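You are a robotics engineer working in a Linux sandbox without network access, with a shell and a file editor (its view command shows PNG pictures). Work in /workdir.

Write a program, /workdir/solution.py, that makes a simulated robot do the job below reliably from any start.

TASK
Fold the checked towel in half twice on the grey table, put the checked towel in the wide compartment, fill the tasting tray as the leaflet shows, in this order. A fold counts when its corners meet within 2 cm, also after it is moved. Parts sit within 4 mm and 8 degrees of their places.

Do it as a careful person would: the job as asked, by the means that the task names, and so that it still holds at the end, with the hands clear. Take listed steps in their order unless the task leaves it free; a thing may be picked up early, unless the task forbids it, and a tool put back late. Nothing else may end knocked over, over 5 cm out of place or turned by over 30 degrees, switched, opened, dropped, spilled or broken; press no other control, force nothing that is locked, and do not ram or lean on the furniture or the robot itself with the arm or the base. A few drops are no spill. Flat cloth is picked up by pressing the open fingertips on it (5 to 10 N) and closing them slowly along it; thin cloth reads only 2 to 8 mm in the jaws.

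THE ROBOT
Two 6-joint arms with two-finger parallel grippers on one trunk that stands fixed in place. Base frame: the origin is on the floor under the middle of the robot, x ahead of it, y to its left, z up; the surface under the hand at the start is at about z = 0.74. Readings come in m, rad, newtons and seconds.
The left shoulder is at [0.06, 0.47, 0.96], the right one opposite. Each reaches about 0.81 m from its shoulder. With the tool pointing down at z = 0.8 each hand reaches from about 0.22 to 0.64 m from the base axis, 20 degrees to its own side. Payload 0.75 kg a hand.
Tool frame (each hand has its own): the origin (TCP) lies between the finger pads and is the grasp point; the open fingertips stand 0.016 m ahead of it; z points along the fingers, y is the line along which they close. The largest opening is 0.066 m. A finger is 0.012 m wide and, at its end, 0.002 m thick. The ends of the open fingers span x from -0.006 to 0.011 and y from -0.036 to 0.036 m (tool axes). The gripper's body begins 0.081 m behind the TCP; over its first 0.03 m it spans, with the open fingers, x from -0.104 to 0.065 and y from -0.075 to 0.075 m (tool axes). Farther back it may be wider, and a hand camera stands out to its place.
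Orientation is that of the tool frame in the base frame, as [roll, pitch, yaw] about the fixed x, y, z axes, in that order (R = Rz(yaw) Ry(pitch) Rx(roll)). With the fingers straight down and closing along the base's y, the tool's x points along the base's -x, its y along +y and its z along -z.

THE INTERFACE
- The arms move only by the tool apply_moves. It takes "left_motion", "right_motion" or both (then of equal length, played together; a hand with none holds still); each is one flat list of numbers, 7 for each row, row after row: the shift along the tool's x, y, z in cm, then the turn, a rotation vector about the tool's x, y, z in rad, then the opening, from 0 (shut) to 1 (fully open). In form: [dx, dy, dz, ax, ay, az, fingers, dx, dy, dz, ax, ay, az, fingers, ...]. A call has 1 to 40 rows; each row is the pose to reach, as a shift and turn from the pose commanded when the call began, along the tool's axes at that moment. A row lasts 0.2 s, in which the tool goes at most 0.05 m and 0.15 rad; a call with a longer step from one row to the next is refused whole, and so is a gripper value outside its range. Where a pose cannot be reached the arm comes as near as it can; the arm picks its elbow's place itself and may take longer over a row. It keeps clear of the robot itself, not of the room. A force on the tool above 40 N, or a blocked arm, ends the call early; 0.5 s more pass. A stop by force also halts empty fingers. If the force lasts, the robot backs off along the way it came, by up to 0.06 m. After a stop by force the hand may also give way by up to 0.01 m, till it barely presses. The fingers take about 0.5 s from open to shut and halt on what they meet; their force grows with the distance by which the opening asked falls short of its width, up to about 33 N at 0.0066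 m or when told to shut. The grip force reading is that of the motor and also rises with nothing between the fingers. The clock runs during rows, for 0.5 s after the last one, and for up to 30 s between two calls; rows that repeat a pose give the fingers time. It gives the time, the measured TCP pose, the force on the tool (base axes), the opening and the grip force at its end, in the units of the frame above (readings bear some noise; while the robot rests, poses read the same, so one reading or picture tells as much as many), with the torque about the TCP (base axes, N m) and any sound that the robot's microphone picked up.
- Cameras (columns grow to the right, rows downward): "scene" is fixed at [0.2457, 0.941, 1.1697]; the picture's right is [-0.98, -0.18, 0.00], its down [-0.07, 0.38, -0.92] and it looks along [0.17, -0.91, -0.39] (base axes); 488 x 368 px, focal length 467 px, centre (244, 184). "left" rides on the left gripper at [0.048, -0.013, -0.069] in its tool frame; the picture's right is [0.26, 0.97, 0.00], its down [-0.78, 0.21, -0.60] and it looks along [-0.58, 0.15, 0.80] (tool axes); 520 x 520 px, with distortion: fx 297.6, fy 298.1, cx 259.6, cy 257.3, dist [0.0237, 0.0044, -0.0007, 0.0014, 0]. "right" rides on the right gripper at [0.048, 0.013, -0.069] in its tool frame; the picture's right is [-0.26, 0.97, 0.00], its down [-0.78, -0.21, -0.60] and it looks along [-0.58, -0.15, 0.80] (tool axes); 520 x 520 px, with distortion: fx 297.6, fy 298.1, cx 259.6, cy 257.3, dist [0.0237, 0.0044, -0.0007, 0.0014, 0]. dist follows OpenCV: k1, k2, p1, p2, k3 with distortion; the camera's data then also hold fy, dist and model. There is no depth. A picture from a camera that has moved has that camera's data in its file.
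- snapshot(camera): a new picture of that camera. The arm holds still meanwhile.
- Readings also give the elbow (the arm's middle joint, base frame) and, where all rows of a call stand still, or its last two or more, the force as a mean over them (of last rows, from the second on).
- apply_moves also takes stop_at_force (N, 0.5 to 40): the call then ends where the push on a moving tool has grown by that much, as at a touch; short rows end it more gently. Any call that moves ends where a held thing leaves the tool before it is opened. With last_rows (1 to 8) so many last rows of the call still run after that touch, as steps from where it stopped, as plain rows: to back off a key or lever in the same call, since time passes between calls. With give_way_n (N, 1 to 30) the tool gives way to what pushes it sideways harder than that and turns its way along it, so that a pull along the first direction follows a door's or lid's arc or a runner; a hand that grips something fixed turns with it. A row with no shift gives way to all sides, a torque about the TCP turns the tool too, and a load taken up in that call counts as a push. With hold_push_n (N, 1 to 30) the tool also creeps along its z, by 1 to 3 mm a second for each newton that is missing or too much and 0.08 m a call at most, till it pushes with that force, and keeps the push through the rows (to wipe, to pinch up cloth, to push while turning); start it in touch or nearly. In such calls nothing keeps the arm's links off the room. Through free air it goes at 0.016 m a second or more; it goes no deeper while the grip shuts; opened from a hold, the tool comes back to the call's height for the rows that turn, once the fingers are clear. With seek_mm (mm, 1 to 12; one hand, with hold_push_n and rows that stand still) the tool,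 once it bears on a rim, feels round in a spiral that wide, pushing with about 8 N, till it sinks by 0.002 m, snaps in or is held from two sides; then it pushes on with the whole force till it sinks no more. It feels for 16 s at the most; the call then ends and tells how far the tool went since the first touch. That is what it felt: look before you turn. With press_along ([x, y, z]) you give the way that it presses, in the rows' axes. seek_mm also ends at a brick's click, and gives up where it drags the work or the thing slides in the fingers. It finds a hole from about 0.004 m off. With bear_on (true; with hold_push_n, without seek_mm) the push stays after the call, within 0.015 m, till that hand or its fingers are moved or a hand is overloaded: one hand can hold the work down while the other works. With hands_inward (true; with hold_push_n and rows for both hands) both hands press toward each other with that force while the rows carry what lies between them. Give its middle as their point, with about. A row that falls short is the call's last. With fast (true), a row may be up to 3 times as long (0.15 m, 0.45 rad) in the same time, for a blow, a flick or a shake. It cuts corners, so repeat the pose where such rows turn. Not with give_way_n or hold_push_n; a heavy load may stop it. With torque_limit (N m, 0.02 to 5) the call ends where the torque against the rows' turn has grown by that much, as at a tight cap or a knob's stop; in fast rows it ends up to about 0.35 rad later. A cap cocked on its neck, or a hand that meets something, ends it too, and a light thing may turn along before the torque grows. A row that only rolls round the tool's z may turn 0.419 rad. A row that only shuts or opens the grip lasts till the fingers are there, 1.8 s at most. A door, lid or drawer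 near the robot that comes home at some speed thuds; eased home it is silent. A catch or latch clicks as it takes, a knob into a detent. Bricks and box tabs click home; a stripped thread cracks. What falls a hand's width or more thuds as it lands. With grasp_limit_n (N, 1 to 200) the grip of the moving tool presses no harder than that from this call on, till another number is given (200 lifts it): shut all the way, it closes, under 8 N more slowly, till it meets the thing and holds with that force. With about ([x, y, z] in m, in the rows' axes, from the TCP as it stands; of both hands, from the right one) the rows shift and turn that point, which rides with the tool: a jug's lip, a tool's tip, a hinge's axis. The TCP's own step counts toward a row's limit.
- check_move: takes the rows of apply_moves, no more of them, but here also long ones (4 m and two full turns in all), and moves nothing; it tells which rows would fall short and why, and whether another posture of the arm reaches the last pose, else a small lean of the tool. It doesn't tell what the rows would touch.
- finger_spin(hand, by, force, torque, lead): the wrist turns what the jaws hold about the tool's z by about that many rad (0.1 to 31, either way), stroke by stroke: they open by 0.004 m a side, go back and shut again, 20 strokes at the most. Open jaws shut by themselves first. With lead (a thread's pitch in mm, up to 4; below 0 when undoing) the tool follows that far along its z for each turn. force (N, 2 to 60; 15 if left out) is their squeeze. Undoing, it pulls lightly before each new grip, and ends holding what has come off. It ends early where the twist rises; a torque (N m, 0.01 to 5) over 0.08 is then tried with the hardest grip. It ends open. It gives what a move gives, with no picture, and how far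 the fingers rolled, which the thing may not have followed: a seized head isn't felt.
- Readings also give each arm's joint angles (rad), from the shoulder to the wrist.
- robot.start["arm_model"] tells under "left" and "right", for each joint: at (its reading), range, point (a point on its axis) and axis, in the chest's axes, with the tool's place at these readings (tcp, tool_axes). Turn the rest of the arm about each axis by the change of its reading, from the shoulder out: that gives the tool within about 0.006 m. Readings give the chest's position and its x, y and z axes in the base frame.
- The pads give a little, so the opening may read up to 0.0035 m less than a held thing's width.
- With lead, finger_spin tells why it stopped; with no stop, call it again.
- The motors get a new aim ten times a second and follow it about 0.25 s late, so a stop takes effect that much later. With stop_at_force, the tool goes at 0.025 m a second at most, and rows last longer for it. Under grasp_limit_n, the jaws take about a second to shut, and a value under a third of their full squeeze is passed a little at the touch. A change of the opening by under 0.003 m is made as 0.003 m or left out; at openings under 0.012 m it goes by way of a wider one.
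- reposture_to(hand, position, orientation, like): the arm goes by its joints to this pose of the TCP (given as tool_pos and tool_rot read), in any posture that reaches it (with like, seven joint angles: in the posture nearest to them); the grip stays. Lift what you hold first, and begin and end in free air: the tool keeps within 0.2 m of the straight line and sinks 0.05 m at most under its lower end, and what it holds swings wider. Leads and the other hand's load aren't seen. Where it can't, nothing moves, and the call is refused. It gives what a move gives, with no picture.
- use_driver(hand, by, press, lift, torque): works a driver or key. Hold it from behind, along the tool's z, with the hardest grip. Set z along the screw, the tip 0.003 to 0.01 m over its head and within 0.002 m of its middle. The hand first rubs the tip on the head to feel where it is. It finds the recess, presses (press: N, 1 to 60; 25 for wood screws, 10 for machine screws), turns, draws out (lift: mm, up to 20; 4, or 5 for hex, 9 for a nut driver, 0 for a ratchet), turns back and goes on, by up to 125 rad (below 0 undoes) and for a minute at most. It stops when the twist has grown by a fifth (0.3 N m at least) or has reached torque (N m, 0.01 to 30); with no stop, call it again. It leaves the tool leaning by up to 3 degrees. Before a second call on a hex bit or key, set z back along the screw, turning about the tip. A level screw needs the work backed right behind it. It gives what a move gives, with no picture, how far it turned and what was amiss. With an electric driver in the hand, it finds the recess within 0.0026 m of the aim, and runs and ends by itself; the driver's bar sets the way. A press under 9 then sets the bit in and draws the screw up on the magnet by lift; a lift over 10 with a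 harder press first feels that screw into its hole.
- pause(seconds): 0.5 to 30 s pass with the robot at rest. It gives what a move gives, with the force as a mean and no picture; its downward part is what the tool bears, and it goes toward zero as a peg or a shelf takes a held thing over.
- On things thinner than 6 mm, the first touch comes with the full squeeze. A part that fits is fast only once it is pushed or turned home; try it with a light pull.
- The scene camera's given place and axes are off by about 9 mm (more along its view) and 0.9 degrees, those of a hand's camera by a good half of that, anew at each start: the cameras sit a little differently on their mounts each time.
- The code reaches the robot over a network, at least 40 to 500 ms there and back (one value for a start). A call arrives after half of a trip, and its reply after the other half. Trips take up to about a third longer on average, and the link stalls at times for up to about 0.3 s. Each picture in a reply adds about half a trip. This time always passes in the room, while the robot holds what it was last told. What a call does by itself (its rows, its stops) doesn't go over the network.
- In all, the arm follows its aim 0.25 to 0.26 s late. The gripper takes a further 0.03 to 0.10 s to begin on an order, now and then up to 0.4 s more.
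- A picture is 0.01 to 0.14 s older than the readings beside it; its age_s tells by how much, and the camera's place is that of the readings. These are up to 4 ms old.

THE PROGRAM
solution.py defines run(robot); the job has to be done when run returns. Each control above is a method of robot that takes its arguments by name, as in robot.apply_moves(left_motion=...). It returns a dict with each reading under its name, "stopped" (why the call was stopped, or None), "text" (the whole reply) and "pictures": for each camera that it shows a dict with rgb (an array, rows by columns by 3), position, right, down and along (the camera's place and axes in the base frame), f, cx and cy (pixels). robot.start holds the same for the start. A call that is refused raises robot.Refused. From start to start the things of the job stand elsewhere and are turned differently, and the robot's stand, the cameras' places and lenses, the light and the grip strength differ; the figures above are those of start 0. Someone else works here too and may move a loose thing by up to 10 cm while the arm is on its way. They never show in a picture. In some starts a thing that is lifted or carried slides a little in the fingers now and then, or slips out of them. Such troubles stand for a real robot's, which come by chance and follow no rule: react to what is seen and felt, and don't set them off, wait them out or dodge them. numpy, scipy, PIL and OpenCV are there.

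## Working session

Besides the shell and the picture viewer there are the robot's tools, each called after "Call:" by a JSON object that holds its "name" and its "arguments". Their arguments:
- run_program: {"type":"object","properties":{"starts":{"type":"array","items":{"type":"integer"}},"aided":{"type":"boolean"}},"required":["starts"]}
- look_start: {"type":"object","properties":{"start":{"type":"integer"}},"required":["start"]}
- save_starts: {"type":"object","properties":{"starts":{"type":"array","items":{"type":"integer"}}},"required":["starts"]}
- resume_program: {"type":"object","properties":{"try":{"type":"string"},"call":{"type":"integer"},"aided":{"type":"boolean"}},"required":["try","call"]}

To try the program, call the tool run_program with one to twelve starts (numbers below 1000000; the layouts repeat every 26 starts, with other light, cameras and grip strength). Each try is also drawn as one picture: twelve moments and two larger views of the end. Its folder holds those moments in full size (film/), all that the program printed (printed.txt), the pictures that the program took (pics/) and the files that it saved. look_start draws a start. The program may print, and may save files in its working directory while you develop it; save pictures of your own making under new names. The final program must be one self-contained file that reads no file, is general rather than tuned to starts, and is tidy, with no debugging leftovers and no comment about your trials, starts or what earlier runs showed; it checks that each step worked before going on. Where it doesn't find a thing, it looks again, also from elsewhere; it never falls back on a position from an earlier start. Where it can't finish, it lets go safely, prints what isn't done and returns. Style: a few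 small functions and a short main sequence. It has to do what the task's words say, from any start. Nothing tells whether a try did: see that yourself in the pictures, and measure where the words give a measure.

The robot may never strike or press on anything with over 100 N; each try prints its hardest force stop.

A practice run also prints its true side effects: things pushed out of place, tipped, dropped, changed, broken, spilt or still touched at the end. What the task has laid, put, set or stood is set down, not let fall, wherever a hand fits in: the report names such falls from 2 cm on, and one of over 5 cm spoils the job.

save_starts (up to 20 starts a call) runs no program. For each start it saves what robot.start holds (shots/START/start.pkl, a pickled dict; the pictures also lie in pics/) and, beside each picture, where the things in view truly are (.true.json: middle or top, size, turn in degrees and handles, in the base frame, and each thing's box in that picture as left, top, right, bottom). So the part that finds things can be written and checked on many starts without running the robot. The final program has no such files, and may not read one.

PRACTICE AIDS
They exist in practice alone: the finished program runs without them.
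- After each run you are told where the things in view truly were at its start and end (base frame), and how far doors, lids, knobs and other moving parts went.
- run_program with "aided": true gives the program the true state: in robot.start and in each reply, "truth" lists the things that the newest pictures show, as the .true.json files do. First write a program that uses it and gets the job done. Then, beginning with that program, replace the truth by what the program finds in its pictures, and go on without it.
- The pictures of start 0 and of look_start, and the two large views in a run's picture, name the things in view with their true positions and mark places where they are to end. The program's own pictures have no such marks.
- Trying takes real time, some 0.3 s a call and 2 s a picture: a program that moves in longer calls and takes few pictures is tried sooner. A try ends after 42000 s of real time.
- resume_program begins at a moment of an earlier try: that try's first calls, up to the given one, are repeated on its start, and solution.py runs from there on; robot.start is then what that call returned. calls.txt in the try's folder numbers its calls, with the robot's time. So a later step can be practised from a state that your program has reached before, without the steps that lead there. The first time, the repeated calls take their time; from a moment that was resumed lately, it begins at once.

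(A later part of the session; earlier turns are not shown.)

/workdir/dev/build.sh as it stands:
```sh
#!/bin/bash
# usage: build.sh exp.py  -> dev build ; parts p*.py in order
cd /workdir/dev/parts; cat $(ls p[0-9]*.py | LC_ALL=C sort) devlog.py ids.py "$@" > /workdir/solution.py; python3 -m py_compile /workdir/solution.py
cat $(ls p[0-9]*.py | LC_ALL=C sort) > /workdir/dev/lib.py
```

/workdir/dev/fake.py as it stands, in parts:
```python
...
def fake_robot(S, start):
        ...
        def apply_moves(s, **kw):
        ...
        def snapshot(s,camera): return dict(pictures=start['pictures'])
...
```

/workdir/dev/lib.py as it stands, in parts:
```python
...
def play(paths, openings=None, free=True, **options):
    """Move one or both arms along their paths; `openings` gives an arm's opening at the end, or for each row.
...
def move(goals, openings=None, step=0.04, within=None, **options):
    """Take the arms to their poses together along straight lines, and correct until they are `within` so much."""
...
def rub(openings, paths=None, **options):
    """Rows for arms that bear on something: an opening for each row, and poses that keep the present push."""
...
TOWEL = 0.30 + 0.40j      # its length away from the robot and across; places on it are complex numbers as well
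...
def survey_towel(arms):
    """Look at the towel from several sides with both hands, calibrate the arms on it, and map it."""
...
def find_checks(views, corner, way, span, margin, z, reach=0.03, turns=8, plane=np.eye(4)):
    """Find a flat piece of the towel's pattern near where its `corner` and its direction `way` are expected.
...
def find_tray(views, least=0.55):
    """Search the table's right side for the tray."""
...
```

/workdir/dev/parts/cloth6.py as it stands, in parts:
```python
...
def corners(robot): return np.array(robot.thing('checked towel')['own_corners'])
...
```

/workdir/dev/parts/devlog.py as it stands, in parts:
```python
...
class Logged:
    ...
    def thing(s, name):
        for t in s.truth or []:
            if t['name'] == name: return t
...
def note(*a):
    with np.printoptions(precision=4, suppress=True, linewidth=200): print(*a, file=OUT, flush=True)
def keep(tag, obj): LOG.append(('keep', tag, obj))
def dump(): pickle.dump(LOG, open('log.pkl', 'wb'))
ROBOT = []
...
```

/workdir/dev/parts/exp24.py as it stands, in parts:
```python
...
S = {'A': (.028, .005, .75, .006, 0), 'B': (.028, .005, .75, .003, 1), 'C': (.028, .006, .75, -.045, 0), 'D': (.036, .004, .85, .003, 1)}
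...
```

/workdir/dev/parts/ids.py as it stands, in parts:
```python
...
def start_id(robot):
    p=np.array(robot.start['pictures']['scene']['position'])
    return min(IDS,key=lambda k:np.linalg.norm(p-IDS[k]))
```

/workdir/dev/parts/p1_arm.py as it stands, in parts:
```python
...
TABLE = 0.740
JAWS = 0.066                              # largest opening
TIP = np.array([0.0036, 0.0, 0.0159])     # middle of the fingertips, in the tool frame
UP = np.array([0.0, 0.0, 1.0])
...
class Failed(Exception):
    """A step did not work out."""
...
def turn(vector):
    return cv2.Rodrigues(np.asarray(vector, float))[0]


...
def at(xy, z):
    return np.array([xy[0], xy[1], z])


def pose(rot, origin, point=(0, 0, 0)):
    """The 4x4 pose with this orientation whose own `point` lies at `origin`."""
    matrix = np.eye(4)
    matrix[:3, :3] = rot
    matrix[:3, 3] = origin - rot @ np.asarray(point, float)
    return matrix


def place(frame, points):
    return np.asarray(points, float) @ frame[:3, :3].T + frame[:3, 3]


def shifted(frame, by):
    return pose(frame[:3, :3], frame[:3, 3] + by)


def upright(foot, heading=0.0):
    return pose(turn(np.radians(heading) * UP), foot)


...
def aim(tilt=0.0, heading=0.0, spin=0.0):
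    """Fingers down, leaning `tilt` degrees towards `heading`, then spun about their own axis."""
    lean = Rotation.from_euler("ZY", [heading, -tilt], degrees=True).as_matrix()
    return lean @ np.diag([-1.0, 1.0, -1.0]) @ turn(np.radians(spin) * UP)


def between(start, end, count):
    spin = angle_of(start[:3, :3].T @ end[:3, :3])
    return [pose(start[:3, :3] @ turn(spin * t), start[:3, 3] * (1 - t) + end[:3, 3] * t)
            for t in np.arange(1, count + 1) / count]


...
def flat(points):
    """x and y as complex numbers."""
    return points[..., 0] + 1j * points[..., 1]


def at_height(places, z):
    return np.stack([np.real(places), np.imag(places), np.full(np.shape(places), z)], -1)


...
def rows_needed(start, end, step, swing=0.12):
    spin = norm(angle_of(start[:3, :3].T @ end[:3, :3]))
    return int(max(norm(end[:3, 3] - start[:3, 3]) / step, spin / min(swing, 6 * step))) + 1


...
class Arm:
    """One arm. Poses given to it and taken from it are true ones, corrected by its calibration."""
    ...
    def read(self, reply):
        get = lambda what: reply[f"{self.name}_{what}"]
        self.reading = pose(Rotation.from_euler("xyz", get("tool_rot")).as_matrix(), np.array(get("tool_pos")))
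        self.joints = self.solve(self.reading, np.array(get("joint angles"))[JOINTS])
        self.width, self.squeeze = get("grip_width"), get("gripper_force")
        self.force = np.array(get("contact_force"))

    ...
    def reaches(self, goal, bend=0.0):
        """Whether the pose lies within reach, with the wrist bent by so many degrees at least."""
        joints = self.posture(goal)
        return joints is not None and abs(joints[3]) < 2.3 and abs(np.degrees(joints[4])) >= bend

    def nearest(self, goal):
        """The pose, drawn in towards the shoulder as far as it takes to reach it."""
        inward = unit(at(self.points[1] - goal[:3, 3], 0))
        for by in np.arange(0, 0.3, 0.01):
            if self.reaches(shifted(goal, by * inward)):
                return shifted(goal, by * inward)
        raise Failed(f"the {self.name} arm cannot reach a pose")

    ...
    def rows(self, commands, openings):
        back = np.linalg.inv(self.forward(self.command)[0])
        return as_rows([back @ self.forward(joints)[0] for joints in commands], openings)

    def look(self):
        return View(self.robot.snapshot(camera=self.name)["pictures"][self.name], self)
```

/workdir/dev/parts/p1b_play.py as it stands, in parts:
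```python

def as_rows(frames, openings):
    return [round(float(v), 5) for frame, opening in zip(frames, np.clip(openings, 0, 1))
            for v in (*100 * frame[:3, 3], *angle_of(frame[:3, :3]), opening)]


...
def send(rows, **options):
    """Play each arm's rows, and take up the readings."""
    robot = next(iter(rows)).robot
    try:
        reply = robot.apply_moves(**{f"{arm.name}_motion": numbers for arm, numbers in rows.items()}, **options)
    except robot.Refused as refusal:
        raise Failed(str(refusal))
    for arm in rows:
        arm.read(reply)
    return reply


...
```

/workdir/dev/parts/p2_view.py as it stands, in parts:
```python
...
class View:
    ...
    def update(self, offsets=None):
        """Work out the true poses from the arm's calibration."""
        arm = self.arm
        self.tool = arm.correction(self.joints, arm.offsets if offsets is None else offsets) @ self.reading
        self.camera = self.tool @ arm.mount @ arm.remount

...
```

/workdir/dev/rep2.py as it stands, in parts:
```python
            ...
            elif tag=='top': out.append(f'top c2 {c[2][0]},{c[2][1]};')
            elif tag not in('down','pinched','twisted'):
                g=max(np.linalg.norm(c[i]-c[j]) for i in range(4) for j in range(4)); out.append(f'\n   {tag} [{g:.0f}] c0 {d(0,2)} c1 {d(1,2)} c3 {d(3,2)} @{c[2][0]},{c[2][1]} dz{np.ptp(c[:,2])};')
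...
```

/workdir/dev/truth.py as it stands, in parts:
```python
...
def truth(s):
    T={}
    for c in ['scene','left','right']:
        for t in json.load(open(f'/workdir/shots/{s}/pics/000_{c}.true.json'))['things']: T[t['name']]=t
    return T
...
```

```bash
cd /workdir/dev/parts; cat > p5b_cloth.py <<'EOF'


# ---------------------------------------------------------------- handling cloth

# Places on the table are complex numbers x + iy here, and so are directions.
CLOSING = np.linspace(1, 0, 15)           # a pinch shuts in these steps


def over(spot, height):
    return at_height(spot, TABLE + height)


def degrees(way):
    return float(np.angle(way, deg=True))


def leaned(lean):
    """The turn that leans an upright hand by abs(lean) degrees in the direction of `lean`."""
    return turn(np.radians(np.cross(UP, at_height(complex(lean), 0))))


def top_pinch(spot, heading, opening):
    """Poses and openings that pinch up the top layer at a spot."""
    return [pose(aim(0, heading), over(spot, 0.001), TIP)] * len(CLOSING), opening * CLOSING


def edge_pinch(edge, out, overlap, high, opening, lean, ahead=0.0):
    """Poses and openings that take all layers at an edge which faces `out`.

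    The outer finger slides along the table; the inner one stays `overlap` inside the edge and `high` above the table.
    """
    path = []
    for k, width in enumerate(opening * CLOSING * JAWS):
        roll = np.arcsin(min(high / max(width, 1e-6), np.sin(np.radians(lean))))
        outer = edge + out * (width * np.cos(roll) - overlap - ahead * min(k / 3, 1))
        rot = leaned(out * np.degrees(roll)) @ aim(0, degrees(out * 1j))
        path.append(pose(rot, over(outer, 0.0005), TIP + [0, np.sign(rot[:, 1] @ at_height(out, 0)) * width / 2, 0]))
    return path, opening * CLOSING


def braced(arm, goal):
    """The pose leaned outwards by as much as the wrist gives when the fingers press on the table."""
    tips = place(goal, TIP)
    return pose(leaned(0.92 * np.exp(1j * np.angle(flat(tips - arm.points[1])))) @ goal[:3, :3], tips, TIP)


def press(arms, rows, force, paths=None):
    down = [round(float(v), 3) for v in -arms[0].goal[2, :3]]
    rub({arm: [arm.opening] * rows for arm in arms}, paths, hold_push_n=force, press_along=down)


def pinch(plans, force):
    """Press the open fingertips on the cloth and shut them along it. Gives the poses in which the hands hold it."""
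    paths = {arm: [braced(arm, goal) for goal in path] for arm, (path, _) in plans.items()}
    move({arm: shifted(path[0], 0.022 * UP) for arm, path in paths.items()},
         {arm: openings[0] for arm, (_, openings) in plans.items()}, within=0.002)
    move({arm: path[0] for arm, path in paths.items()}, step=0.005, free=False)
    press(list(plans), 6, force)
    trace("pressed", *[arm.tip - place(path[0], TIP) for arm, path in paths.items()])
    if rub({arm: np.r_[openings[1:], 0, 0] for arm, (_, openings) in plans.items()},
           {arm: path[1:] for arm, path in paths.items()})["stopped"]:
        rub({arm: np.r_[np.linspace(arm.width / JAWS, 0, 4)[1:], 0, 0, 0] for arm in plans})
    trace("pinch", *[arm.tip - place(path[-1], TIP) for arm, path in paths.items()], [arm.width for arm in plans])
    return {arm: path[-1] for arm, (path, _) in plans.items()}


def holds_cloth(arms):
    return all(arm.width > 0.001 for arm in arms)


def middle_of(grips):
    return np.mean([flat(place(grip, TIP)) for grip in grips.values()])


def carry(grips, stations, step=0.012, give=-1):
    """Take the hands' middle through stations of place, height, turn and lean; they lean towards `give` to reach them."""
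    paths = {arm: [arm.goal] for arm in grips}
    for spot, height, yaw, lean in stations:
        for more in range(0, 45, 2):
            frame = pose(leaned(lean + more * give) @ turn(np.radians(yaw) * UP), over(spot, height), over(middle_of(grips), 0))
            if all(arm.reaches(frame @ grip) for arm, grip in grips.items()):
                break
        count = max(rows_needed(paths[arm][-1], frame @ grip, step) for arm, grip in grips.items())
        for arm, grip in grips.items():
            paths[arm] += between(paths[arm][-1], frame @ grip, count)
    if play({arm: path[1:] + path[-1:] for arm, path in paths.items()})["stopped"] or not holds_cloth(grips):
        raise Failed("the towel is not in the fingers")


def release(arms, opening):
    rub({arm: np.linspace(0, opening, 4)[1:] for arm in arms})
    move({arm: shifted(arm.goal, 0.05 * UP) for arm in arms}, step=0.015)


def shed(arm, way):
    """Let go while moving on, so that the rear finger strokes the held hem flat."""
    start, lean = flat(place(arm.goal, TIP)), np.degrees(np.arcsin(-arm.goal[:3, 2] @ at_height(way, 0)))
    path, shares = [], np.linspace(0, 1, 11)[1:]
    openings = 0.45 * np.minimum(1, 2 * shares)
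    for t, opening in zip(shares, openings):
        for more in range(0, 40, 2):
            goal = pose(leaned(way * ((lean + 5) * (1 - t) ** 2 - 5 - more)) @ aim(0, degrees(way) - 90),
                        over(start + 0.05 * t * way, max(0.014 - 0.012 * t, 0.010)), TIP - [0, opening * JAWS / 2, 0])
            if arm.reaches(shifted(goal, at_height(0.005 * way, 0.01))):
                break
        path.append(goal)
    play({arm: path}, {arm: openings})
    move({arm: shifted(arm.goal, at_height(-0.004 * way, 0.035))}, step=0.02)


def gaze(arm, target, far, tilt, heading):
    """A pose from which the hand's camera looks at the target."""
    rot = aim(tilt, heading)
    return arm.nearest(pose(rot, target - far * rot @ [-np.sin(0.3), 0, np.cos(0.3)], arm.mount[:3, 3]))
EOF
cat > p5c_fold.py <<'EOF'


# ---------------------------------------------------------------- folding the towel

HALF = 0.147              # width of the towel when it is folded once
PACK = -0.072 - 0.097j    # middle of the twice folded towel, from its corners
HANGING = np.array([[1, 0, 0], [0, 0, -1], [0, 1, 0.0]])      # the plane in which the lifted strip hangs
P = dict(open1=.72, bias=(-.002, -.002), inset1=(.025, .023), inset=.084, high=.0036, lean=20, aim=.006, off=.014,
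         spine=(.032, .005, .78, 22, .006), lift=.06, probe=None)


def fold_once(arms, sheet, tray):
    """Lift the towel by both ends of its middle line and lay it down with the fold towards the robot."""
    spots = [sheet(TOWEL / 2 + P['bias'][arm.side < 0] + arm.side * (0.2 - P['inset1'][arm.side < 0]) * 1j) for arm in arms]
    yaw = degrees((spots[0] - spots[1]) / 1j)
    plans = {arm: top_pinch(spot, yaw - 90 * arm.side, P['open1']) for arm, spot in zip(arms, spots)}
    move({arm: arm.nearest(shifted(path[0], 0.07 * UP)) for arm, (path, _) in plans.items()}, dict.fromkeys(arms, P['open1']))
    grips = pinch(plans, 7)
    fold = tray.real - 0.135 + 1j * max(0, tray.imag + 0.391)
    carry(grips, [(middle_of(grips), 0.05, 0, 0)] +
          [(fold + ahead, height, -yaw, 0) for ahead, height in ((0.225, 0.165), (0.195, 0.12), (0.11, 0.05), (0.012, 0.01))])
    release(arms, 0.35)
    trace("fold1")
    return fold


def find_strip(arms, fold):
    """The far right corner of the once folded towel, and the way from its fold to its hems."""
    move({arm: arm.nearest(pose(aim(-10, -30 * arm.side), over(fold + 0.05 + 0.15j * arm.side, 0.16))) for arm in arms},
         dict.fromkeys(arms, 1))
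    corner, way, share = find_checks([arm.look() for arm in arms], fold + HALF - 0.2j, 1, (0, -0.145 + 0.15j), -0.043 + 0.007j, 0.746)
    trace("see", 1, corner, way, share)
    return corner, way


def fold_again(arms, corner, way, tray):
    """Take the strip's right end over to its left end. Gives the place of the corners, and the way they point."""
    left, right = arms
    inset, goal_y = P['inset'], max(tray.imag + 0.37, 0)
    end = corner - inset * way
    plan = edge_pinch(end, -1j * way, 0.052, P['high'], 0.95, 15)
    move({right: shifted(plan[0][0], 0.04 * UP), left: gaze(left, over(end.real + 0.015 + (goal_y - 0.07) * 1j, 0.035), 0.28, 35, -80)},
         {left: 1, right: 0.95})
    grips = as_held(pinch({right: plan}, 5))
    start, yaw = middle_of(grips), -degrees(way)
    line = start.real + goal_y * 1j
    carry(grips, [(start + 0.01j, 0.06, yaw, 0), (start - 0.02j, 0.19, yaw, 0), (line - 0.26j, 0.19, yaw, 0),
                  (line - 0.2j, 0.17, yaw, 15j)], 0.02)
    view = left.look()
    trace("top")
    corner, way, share = find_checks([view], line + inset, 1, (0, -0.145 - 0.13j), -0.043 - 0.043j, 0.746, 0.04)
    trace("see", 2, corner, way, share)
    held, slant, share = find_checks([view], inset + 0.04j, 1, (-inset + 0.04 - 0.045j, -inset - 0.04 - 0.1j), -0.043 - 0.007j,
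                                     0, 0.024, 6, pose(HANGING, right.tip))
    trace("hang", np.array([held.real, held.imag]), degrees(slant), float(share))
    held = held - inset * (slant - 1) if share > 0.6 else inset + 0.036j
    held -= 0.05j * (held.imag > 0.054)
    move({left: shifted(left.goal, np.array([0, 0.07, 0.02]))})
    goal, yaw, lean = corner + (P['aim'] - held - P['off'] * 1j) * way, yaw + degrees(way), P['lean'] * 1j
    carry(grips, [(goal - 0.085j * way, 0.095, yaw, lean), (goal - 0.026j * way, 0.04, yaw, lean)], give=-1j)
    carry(grips, [(goal, 0.014, yaw, lean)], give=-1j)
    left.look()
    trace("down", right.tip - over(goal, .014))
    shed(right, 1j * way)
    return corner, way


def as_held(grips):
    """The grips, moved along the table to where the fingertips have got to."""
    return {arm: shifted(grip, at(arm.tip - place(grip, TIP), 0)) for arm, grip in grips.items()}


def find_pack(arm, corner, way, z=0.751):
    """The top corner of the twice folded towel and the way from its first fold to its hems, near these."""
    move({arm: arm.nearest(pose(aim(-12, 0), over(corner + way * PACK - 0.02, 0.16)))}, {arm: 1})
    corner, way, share = find_checks([arm.look()], corner, way, (0, -0.145 - 0.18j), -0.007 - 0.007j, z, 0.024, 15)
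    trace("see", 0, corner, way, share)
    if share < 0.4:
        raise Failed("the folded towel is not where it was laid")
    return corner, way


def turn_pack(arm, corner, way, goal):
    """Press on the folded towel and slide it round, until its first fold faces the tray."""
    start, by = corner + way * PACK, 90 - degrees(way)
    on = lambda tilt, t: pose(aim(tilt, by * t), over(start + (goal - start) * t + 0.02j * np.sin(np.pi * t), 0.007), TIP)
    tilt = next((tilt for tilt in range(0, 39, 3)
                 if all(arm.reaches(shifted(on(tilt, t), np.array([0, 0.01, 0.033]))) for t in (0, 0.5, 1))), 39)
    move({arm: shifted(on(tilt, 0), 0.04 * UP)}, {arm: 1})
    move({arm: on(tilt, 0)}, step=0.006, free=False)
    press([arm], 4, 5)
    press([arm], 16, 5, {arm: [on(tilt, t) for t in np.linspace(0, 1, 17)[1:]]})
    move({arm: shifted(arm.tool, 0.04 * UP)}, step=0.015)
    return goal - 1j * PACK, 1j


def take_pack(arm, corner, way, how):
    plan = edge_pinch(corner + way * (-HALF + 1j * PACK.imag), -way, *how)
    move({arm: arm.nearest(shifted(plan[0][0], 0.05 * UP))}, {arm: plan[1][0]})
    grips = as_held(pinch({arm: plan}, 4))
    carry(grips, [(middle_of(grips) + 0.012 * way, 0.035, 0, 0)], 0.015)
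    arm.look()
    return grips


def stow(arm, corner, way, tray):
    """Draw the folded towel by its first fold into the wide compartment."""
    if P['probe']:
        grips = take_pack(arm, corner, way, P['probe']); trace("probe")
        carry(grips, [(middle_of(grips) - .02j, .02, 0, 0), (middle_of(grips) - .02j, .01, 0, 0)], 0.015); release([arm], .45)
        corner, way = find_pack(arm, corner - .01j, way); trace("laid")
    grips = take_pack(arm, corner, way, P['spine'])
    trace("lift")
    start, yaw, middle = middle_of(grips), 90 - degrees(way), tray - 0.041j
    carry(grips, [(start - 0.02j, P['lift'], 0, 0), (middle + 0.02j, P['lift'], yaw, 0)], 0.015)
    trace("over")
    carry(grips, [(middle - 0.03j, 0.06, yaw, 0), (middle - 0.07j, 0.03, yaw, 0), (middle - 0.07j, 0.022, yaw, 0)], 0.015)
    trace("in")
    release([arm], 0.45)
    find_pack(arm, middle - 1j * PACK, 1j, 0.759)
    trace("end")


def put_away_towel(arms):
    left, right = arms
    sheet, views = survey_towel(arms)
    tray = find_tray([view for view in views if view.arm is right])
    trace("calib", arms, sheet)
    middle = flat(tray[:3, 3])
    corner, way = find_strip(arms, fold_once(arms, sheet, middle))
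    corner, way = find_pack(right, *fold_again(arms, corner, way, middle))
    trace("fold2")
    move({left: gaze(left, over(middle + 0.25j, 0.02), 0.36, 45, -80)})
    corner, way = find_pack(right, *turn_pack(right, corner, way, middle + 0.288j))
    trace("twisted")
    stow(right, corner, way, middle)
    return tray
EOF
cat > devcloth.py <<'EOF'
parts_trace = trace
def trace(tag, *a):
    r = ROBOT[0]; corners = lambda: np.array(r.thing('checked towel')['own_corners'])
    if not r.truth and tag in ('calib', 'see'): return note('  ', tag, *([] if tag == 'calib' else np.round(a, 3)))
    if tag == 'calib':
        keep('calib', {x.name: (x.offsets, x.remount) for x in a[0]})
        r.gauge = np.mean(a[1](np.array([0,.3,.3+.4j,.4j])) - flat(corners())); keep('gauge', r.gauge); note('gauge', np.round(r.gauge, 4))
    elif tag == 'see':
        k, c, way, q = a; keep('see', a); note('  see', k, np.round(1000*(c - r.gauge - flat(corners())[k])), round(degrees(way)), round(float(q), 2))
    elif tag in ('fold1', 'top', 'down', 'fold2', 'twisted', 'probe', 'laid', 'lift', 'over', 'in', 'end', 'flat', 'undone'):
        r.snapshot(camera='scene')
        if not r.truth: return keep(tag, 0), note(tag, r.n)
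        c = corners(); keep(tag, c); t = r.thing('checked towel')
        note(tag, r.last['time'], 'n', r.n, *map(mm, a), 'top', t['top_z'], 'open', t['lies_open'], 'gaps |', (c*1000).astype(int).tolist())
    else: parts_trace(tag, *a)
EOF
cat > exp25.py <<'EOF'
MISS = (.02, .009, .6, 28, .004)
VARS = {0: dict(lift=.06), 1: dict(lift=.085, probe=MISS), 2: dict(lift=.11), 3: dict(lift=.06, probe=MISS), 4: dict(lift=.085), 5: dict(lift=.11, probe=MISS),
        6: dict(lift=.06), 9: dict(lift=.085), 10: dict(lift=.11), 17: dict(lift=.06, probe=MISS), 20: dict(lift=.085), 25: dict(lift=.11)}
def run(robot):
    sid = start_id(robot); robot = Logged(robot); ROBOT[:] = [robot]
    P.update(VARS.get(sid, {})); note(sid, VARS.get(sid))
    try:
        put_away_towel(both_arms(robot))
    except Exception as e:
        import traceback; note(traceback.format_exc()[-500:])
    finally:
        dump()
EOF
cd ..; ./build.sh devcloth.py exp25.py
cat > dry25.py <<'EOF'
import os,sys; sys.path.insert(0,'/workdir'); os.makedirs('/tmp/dry',exist_ok=True)
from fake import *; from truth import *
os.chdir('/tmp/dry'); import solution as S
S.Arm.lead=lambda s,j: np.zeros(6); P0=dict(S.P)
for s in (map(int,sys.argv[1:]) if sys.argv[1:] else S.VARS):
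    S.P.update(P0)
    st=start(s); T=truth(s); T.setdefault('tasting tray',dict(name='tasting tray',centre=[.41,-.355,.755])); st['truth']=list(T.values()); c=S.flat(np.array(T['checked towel']['own_corners']))
    S.survey_towel=lambda arms: ((lambda p: c[0]+p*(c[1]-c[0])/abs(c[1]-c[0])), [])
    tr=T['tasting tray']['centre']
    S.find_tray=lambda views: S.upright(np.array([tr[0],tr[1],.74]))
    S.find_checks=lambda views,corner,way,*a: (corner,complex(way),1.0); S.note=lambda *a: print(*a) if 'Trace' in str(a) or 'Failed' in str(a) or 'Error' in str(a) else None
    S.dump=lambda: None
    r=fake_robot(S,st); S.run(r); print(s,round(r.t),np.round(tr,3))
EOF
python3 dry25.py
```

```text
Traceback (most recent call last):
  File "/workdir/solution.py", line 1682, in run
    put_away_towel(both_arms(robot))
                   ^^^^^^^^^
NameError: name 'both_arms' is not defined

0 0 [ 0.41  -0.355  0.755]
Traceback (most recent call last):
  File "/workdir/solution.py", line 1682, in run
    put_away_towel(both_arms(robot))
                   ^^^^^^^^^
NameError: name 'both_arms' is not defined

1 0 [ 0.41  -0.355  0.755]
Traceback (most recent call last):
  File "/workdir/solution.py", line 1682, in run
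    put_away_towel(both_arms(robot))
                   ^^^^^^^^^
NameError: name 'both_arms' is not defined

2 0 [ 0.41  -0.355  0.755]
Traceback (most recent call last):
  File "/workdir/solution.py", line 1682, in run
    put_away_towel(both_arms(robot))
                   ^^^^^^^^^
NameError: name 'both_arms' is not defined

3 0 [ 0.46  -0.355  0.755]
Traceback (most recent call last):
  File "/workdir/solution.py", line 1682, in run
    put_away_towel(both_arms(robot))
                   ^^^^^^^^^
NameError: name 'both_arms' is not defined

4 0 [ 0.41  -0.355  0.755]
Traceback (most recent call last):
  File "/workdir/solution.py", line 1682, in run
    put_away_towel(both_arms(robot))
                   ^^^^^^^^^
NameError: name 'both_arms' is not defined

5 0 [ 0.46  -0.405  0.755]
Traceback (most recent call last):
  File "/workdir/solution.py", line 1682, in run
    put_away_towel(both_arms(robot))
                   ^^^^^^^^^
NameError: name 'both_arms' is not defined

6 0 [ 0.51  -0.355  0.755]
Traceback (most recent call last):
  File "/workdir/solution.py", line 1682, in run
    put_away_towel(both_arms(robot))
                   ^^^^^^^^^
NameError: name 'both_arms' is not defined

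9 0 [ 0.46  -0.355  0.755]
Traceback (most recent call last):
  File "/workdir/solution.py", line 1682, in run
    put_away_towel(both_arms(robot))
                   ^^^^^^^^^
NameError: name 'both_arms' is not defined

10 0 [ 0.41  -0.355  0.755]
Traceback (most recent call last):
  File "/workdir/solution.py", line 1682, in run
    put_away_towel(both_arms(robot))
                   ^^^^^^^^^
NameError: name 'both_arms' is not defined

17 0 [ 0.46  -0.405  0.755]
Traceback (most recent call last):
  File "/workdir/solution.py", line 1682, in run
    put_away_towel(both_arms(robot))
                   ^^^^^^^^^
NameError: name 'both_arms' is not defined

20 0 [ 0.41  -0.355  0.755]
Traceback (most recent call last):
  File "/workdir/solution.py", line 1682, in run
    put_away_towel(both_arms(robot))
                   ^^^^^^^^^
NameError: name 'both_arms' is not defined

25 0 [ 0.51  -0.355  0.755]
```

```bash
cd /workdir/dev/parts; python3 - <<'EOF'
s=open('p1b_play.py').read()
a='''    """Play each arm's rows, and take up the readings."""
    robot = next(iter(rows)).robot
    try:
        reply = robot.apply_moves(**{f"{arm.name}_motion": numbers for arm, numbers in rows.items()}, **options)
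    except robot.Refused as refusal:
        raise Failed(str(refusal))
    for arm in rows:
        arm.read(reply)
    return reply
'''
assert a in s
s=s.replace(a,'''    """Play each arm's rows, and take up the readings."""
    arms = next(iter(rows)).both
    try:
        reply = arms[0].robot.apply_moves(**{f"{arm.name}_motion": numbers for arm, numbers in rows.items()}, **options)
    except arms[0].robot.Refused as refusal:
        raise Failed(str(refusal))
    for arm in arms:
        arm.read(reply)
    return {"stopped": reply["stopped"] or ("the robot is in its own way" if "robot's body" in reply["text"] else None)}
''')
assert 'def as_rows(frames' in s
s=s.replace('''def as_rows(frames''','''def both_arms(robot):
    arms = []
    arms += [Arm(robot, name, arms) for name in ("left", "right")]
    return arms


def as_rows(frames''')
open('p1b_play.py','w').write(s)
EOF
cd ..; ./build.sh devcloth.py exp25.py; python3 dry25.py 2>&1 | tail -40; grep -n "robot\.\|reply\[" parts/p[89]*.py
```

```text
0 98 [ 0.41  -0.355  0.755]
1 117 [ 0.41  -0.355  0.755]
2 99 [ 0.41  -0.355  0.755]
3 116 [ 0.46  -0.355  0.755]
4 98 [ 0.41  -0.355  0.755]
5 117 [ 0.46  -0.405  0.755]
6 98 [ 0.51  -0.355  0.755]
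9 98 [ 0.46  -0.355  0.755]
10 98 [ 0.41  -0.355  0.755]
17 117 [ 0.46  -0.405  0.755]
20 98 [ 0.41  -0.355  0.755]
25 99 [ 0.51  -0.355  0.755]
parts/p8_hands.py:70:    if reply["stopped"]:
parts/p8_hands.py:71:        raise Failed(reply["stopped"])
```

```bash
cd /workdir/dev; python3 - <<'EOF'
s=open('parts/p5c_fold.py').read()
s=s.replace('''        grips = take_pack(arm, corner, way, P['probe']); trace("probe")
        carry(grips, [(middle_of(grips) - .02j, .02, 0, 0), (middle_of(grips) - .02j, .01, 0, 0)], 0.015); release([arm], .45)
''','''        try:
            grips = take_pack(arm, corner, way, P['probe']); trace("probe")
            carry(grips, [(middle_of(grips) - .01j, .02, 0, 0), (middle_of(grips) - .01j, .01, 0, 0)], 0.015)
        except Failed: pass
        release([arm], .45)
''').replace("find_pack(arm, corner - .01j, way); trace","find_pack(arm, corner - .005j, way); trace")
open('parts/p5c_fold.py','w').write(s)
s=open('rep2.py').read()
s=s.replace("elif tag not in('down','pinched','twisted')","elif tag not in('down','pinched','twisted','in','over','probe')").replace("elif l.startswith(' pinch'): out.append('w'+','.join(re.findall(r'\\((0\\.\\d+),',l.split('->')[-1]))+';')","elif l.startswith('   pinch'): out.append('w'+l[l.rindex('['):]+';')\n        elif l.startswith(('   pressed','  see 1','  see 0')) and float(l.split()[-1] if 'see' in l else 2)>.75: pass\n        elif l.startswith('   hang'): out.append('hang'+l[l.index('['):l.rindex('.')+2]+';')")
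open('rep2.py','w').write(s)
EOF
./build.sh devcloth.py exp25.py; python3 dry25.py 1 6
```

```text
1 116 [ 0.41  -0.355  0.755]
6 98 [ 0.51  -0.355  0.755]
```

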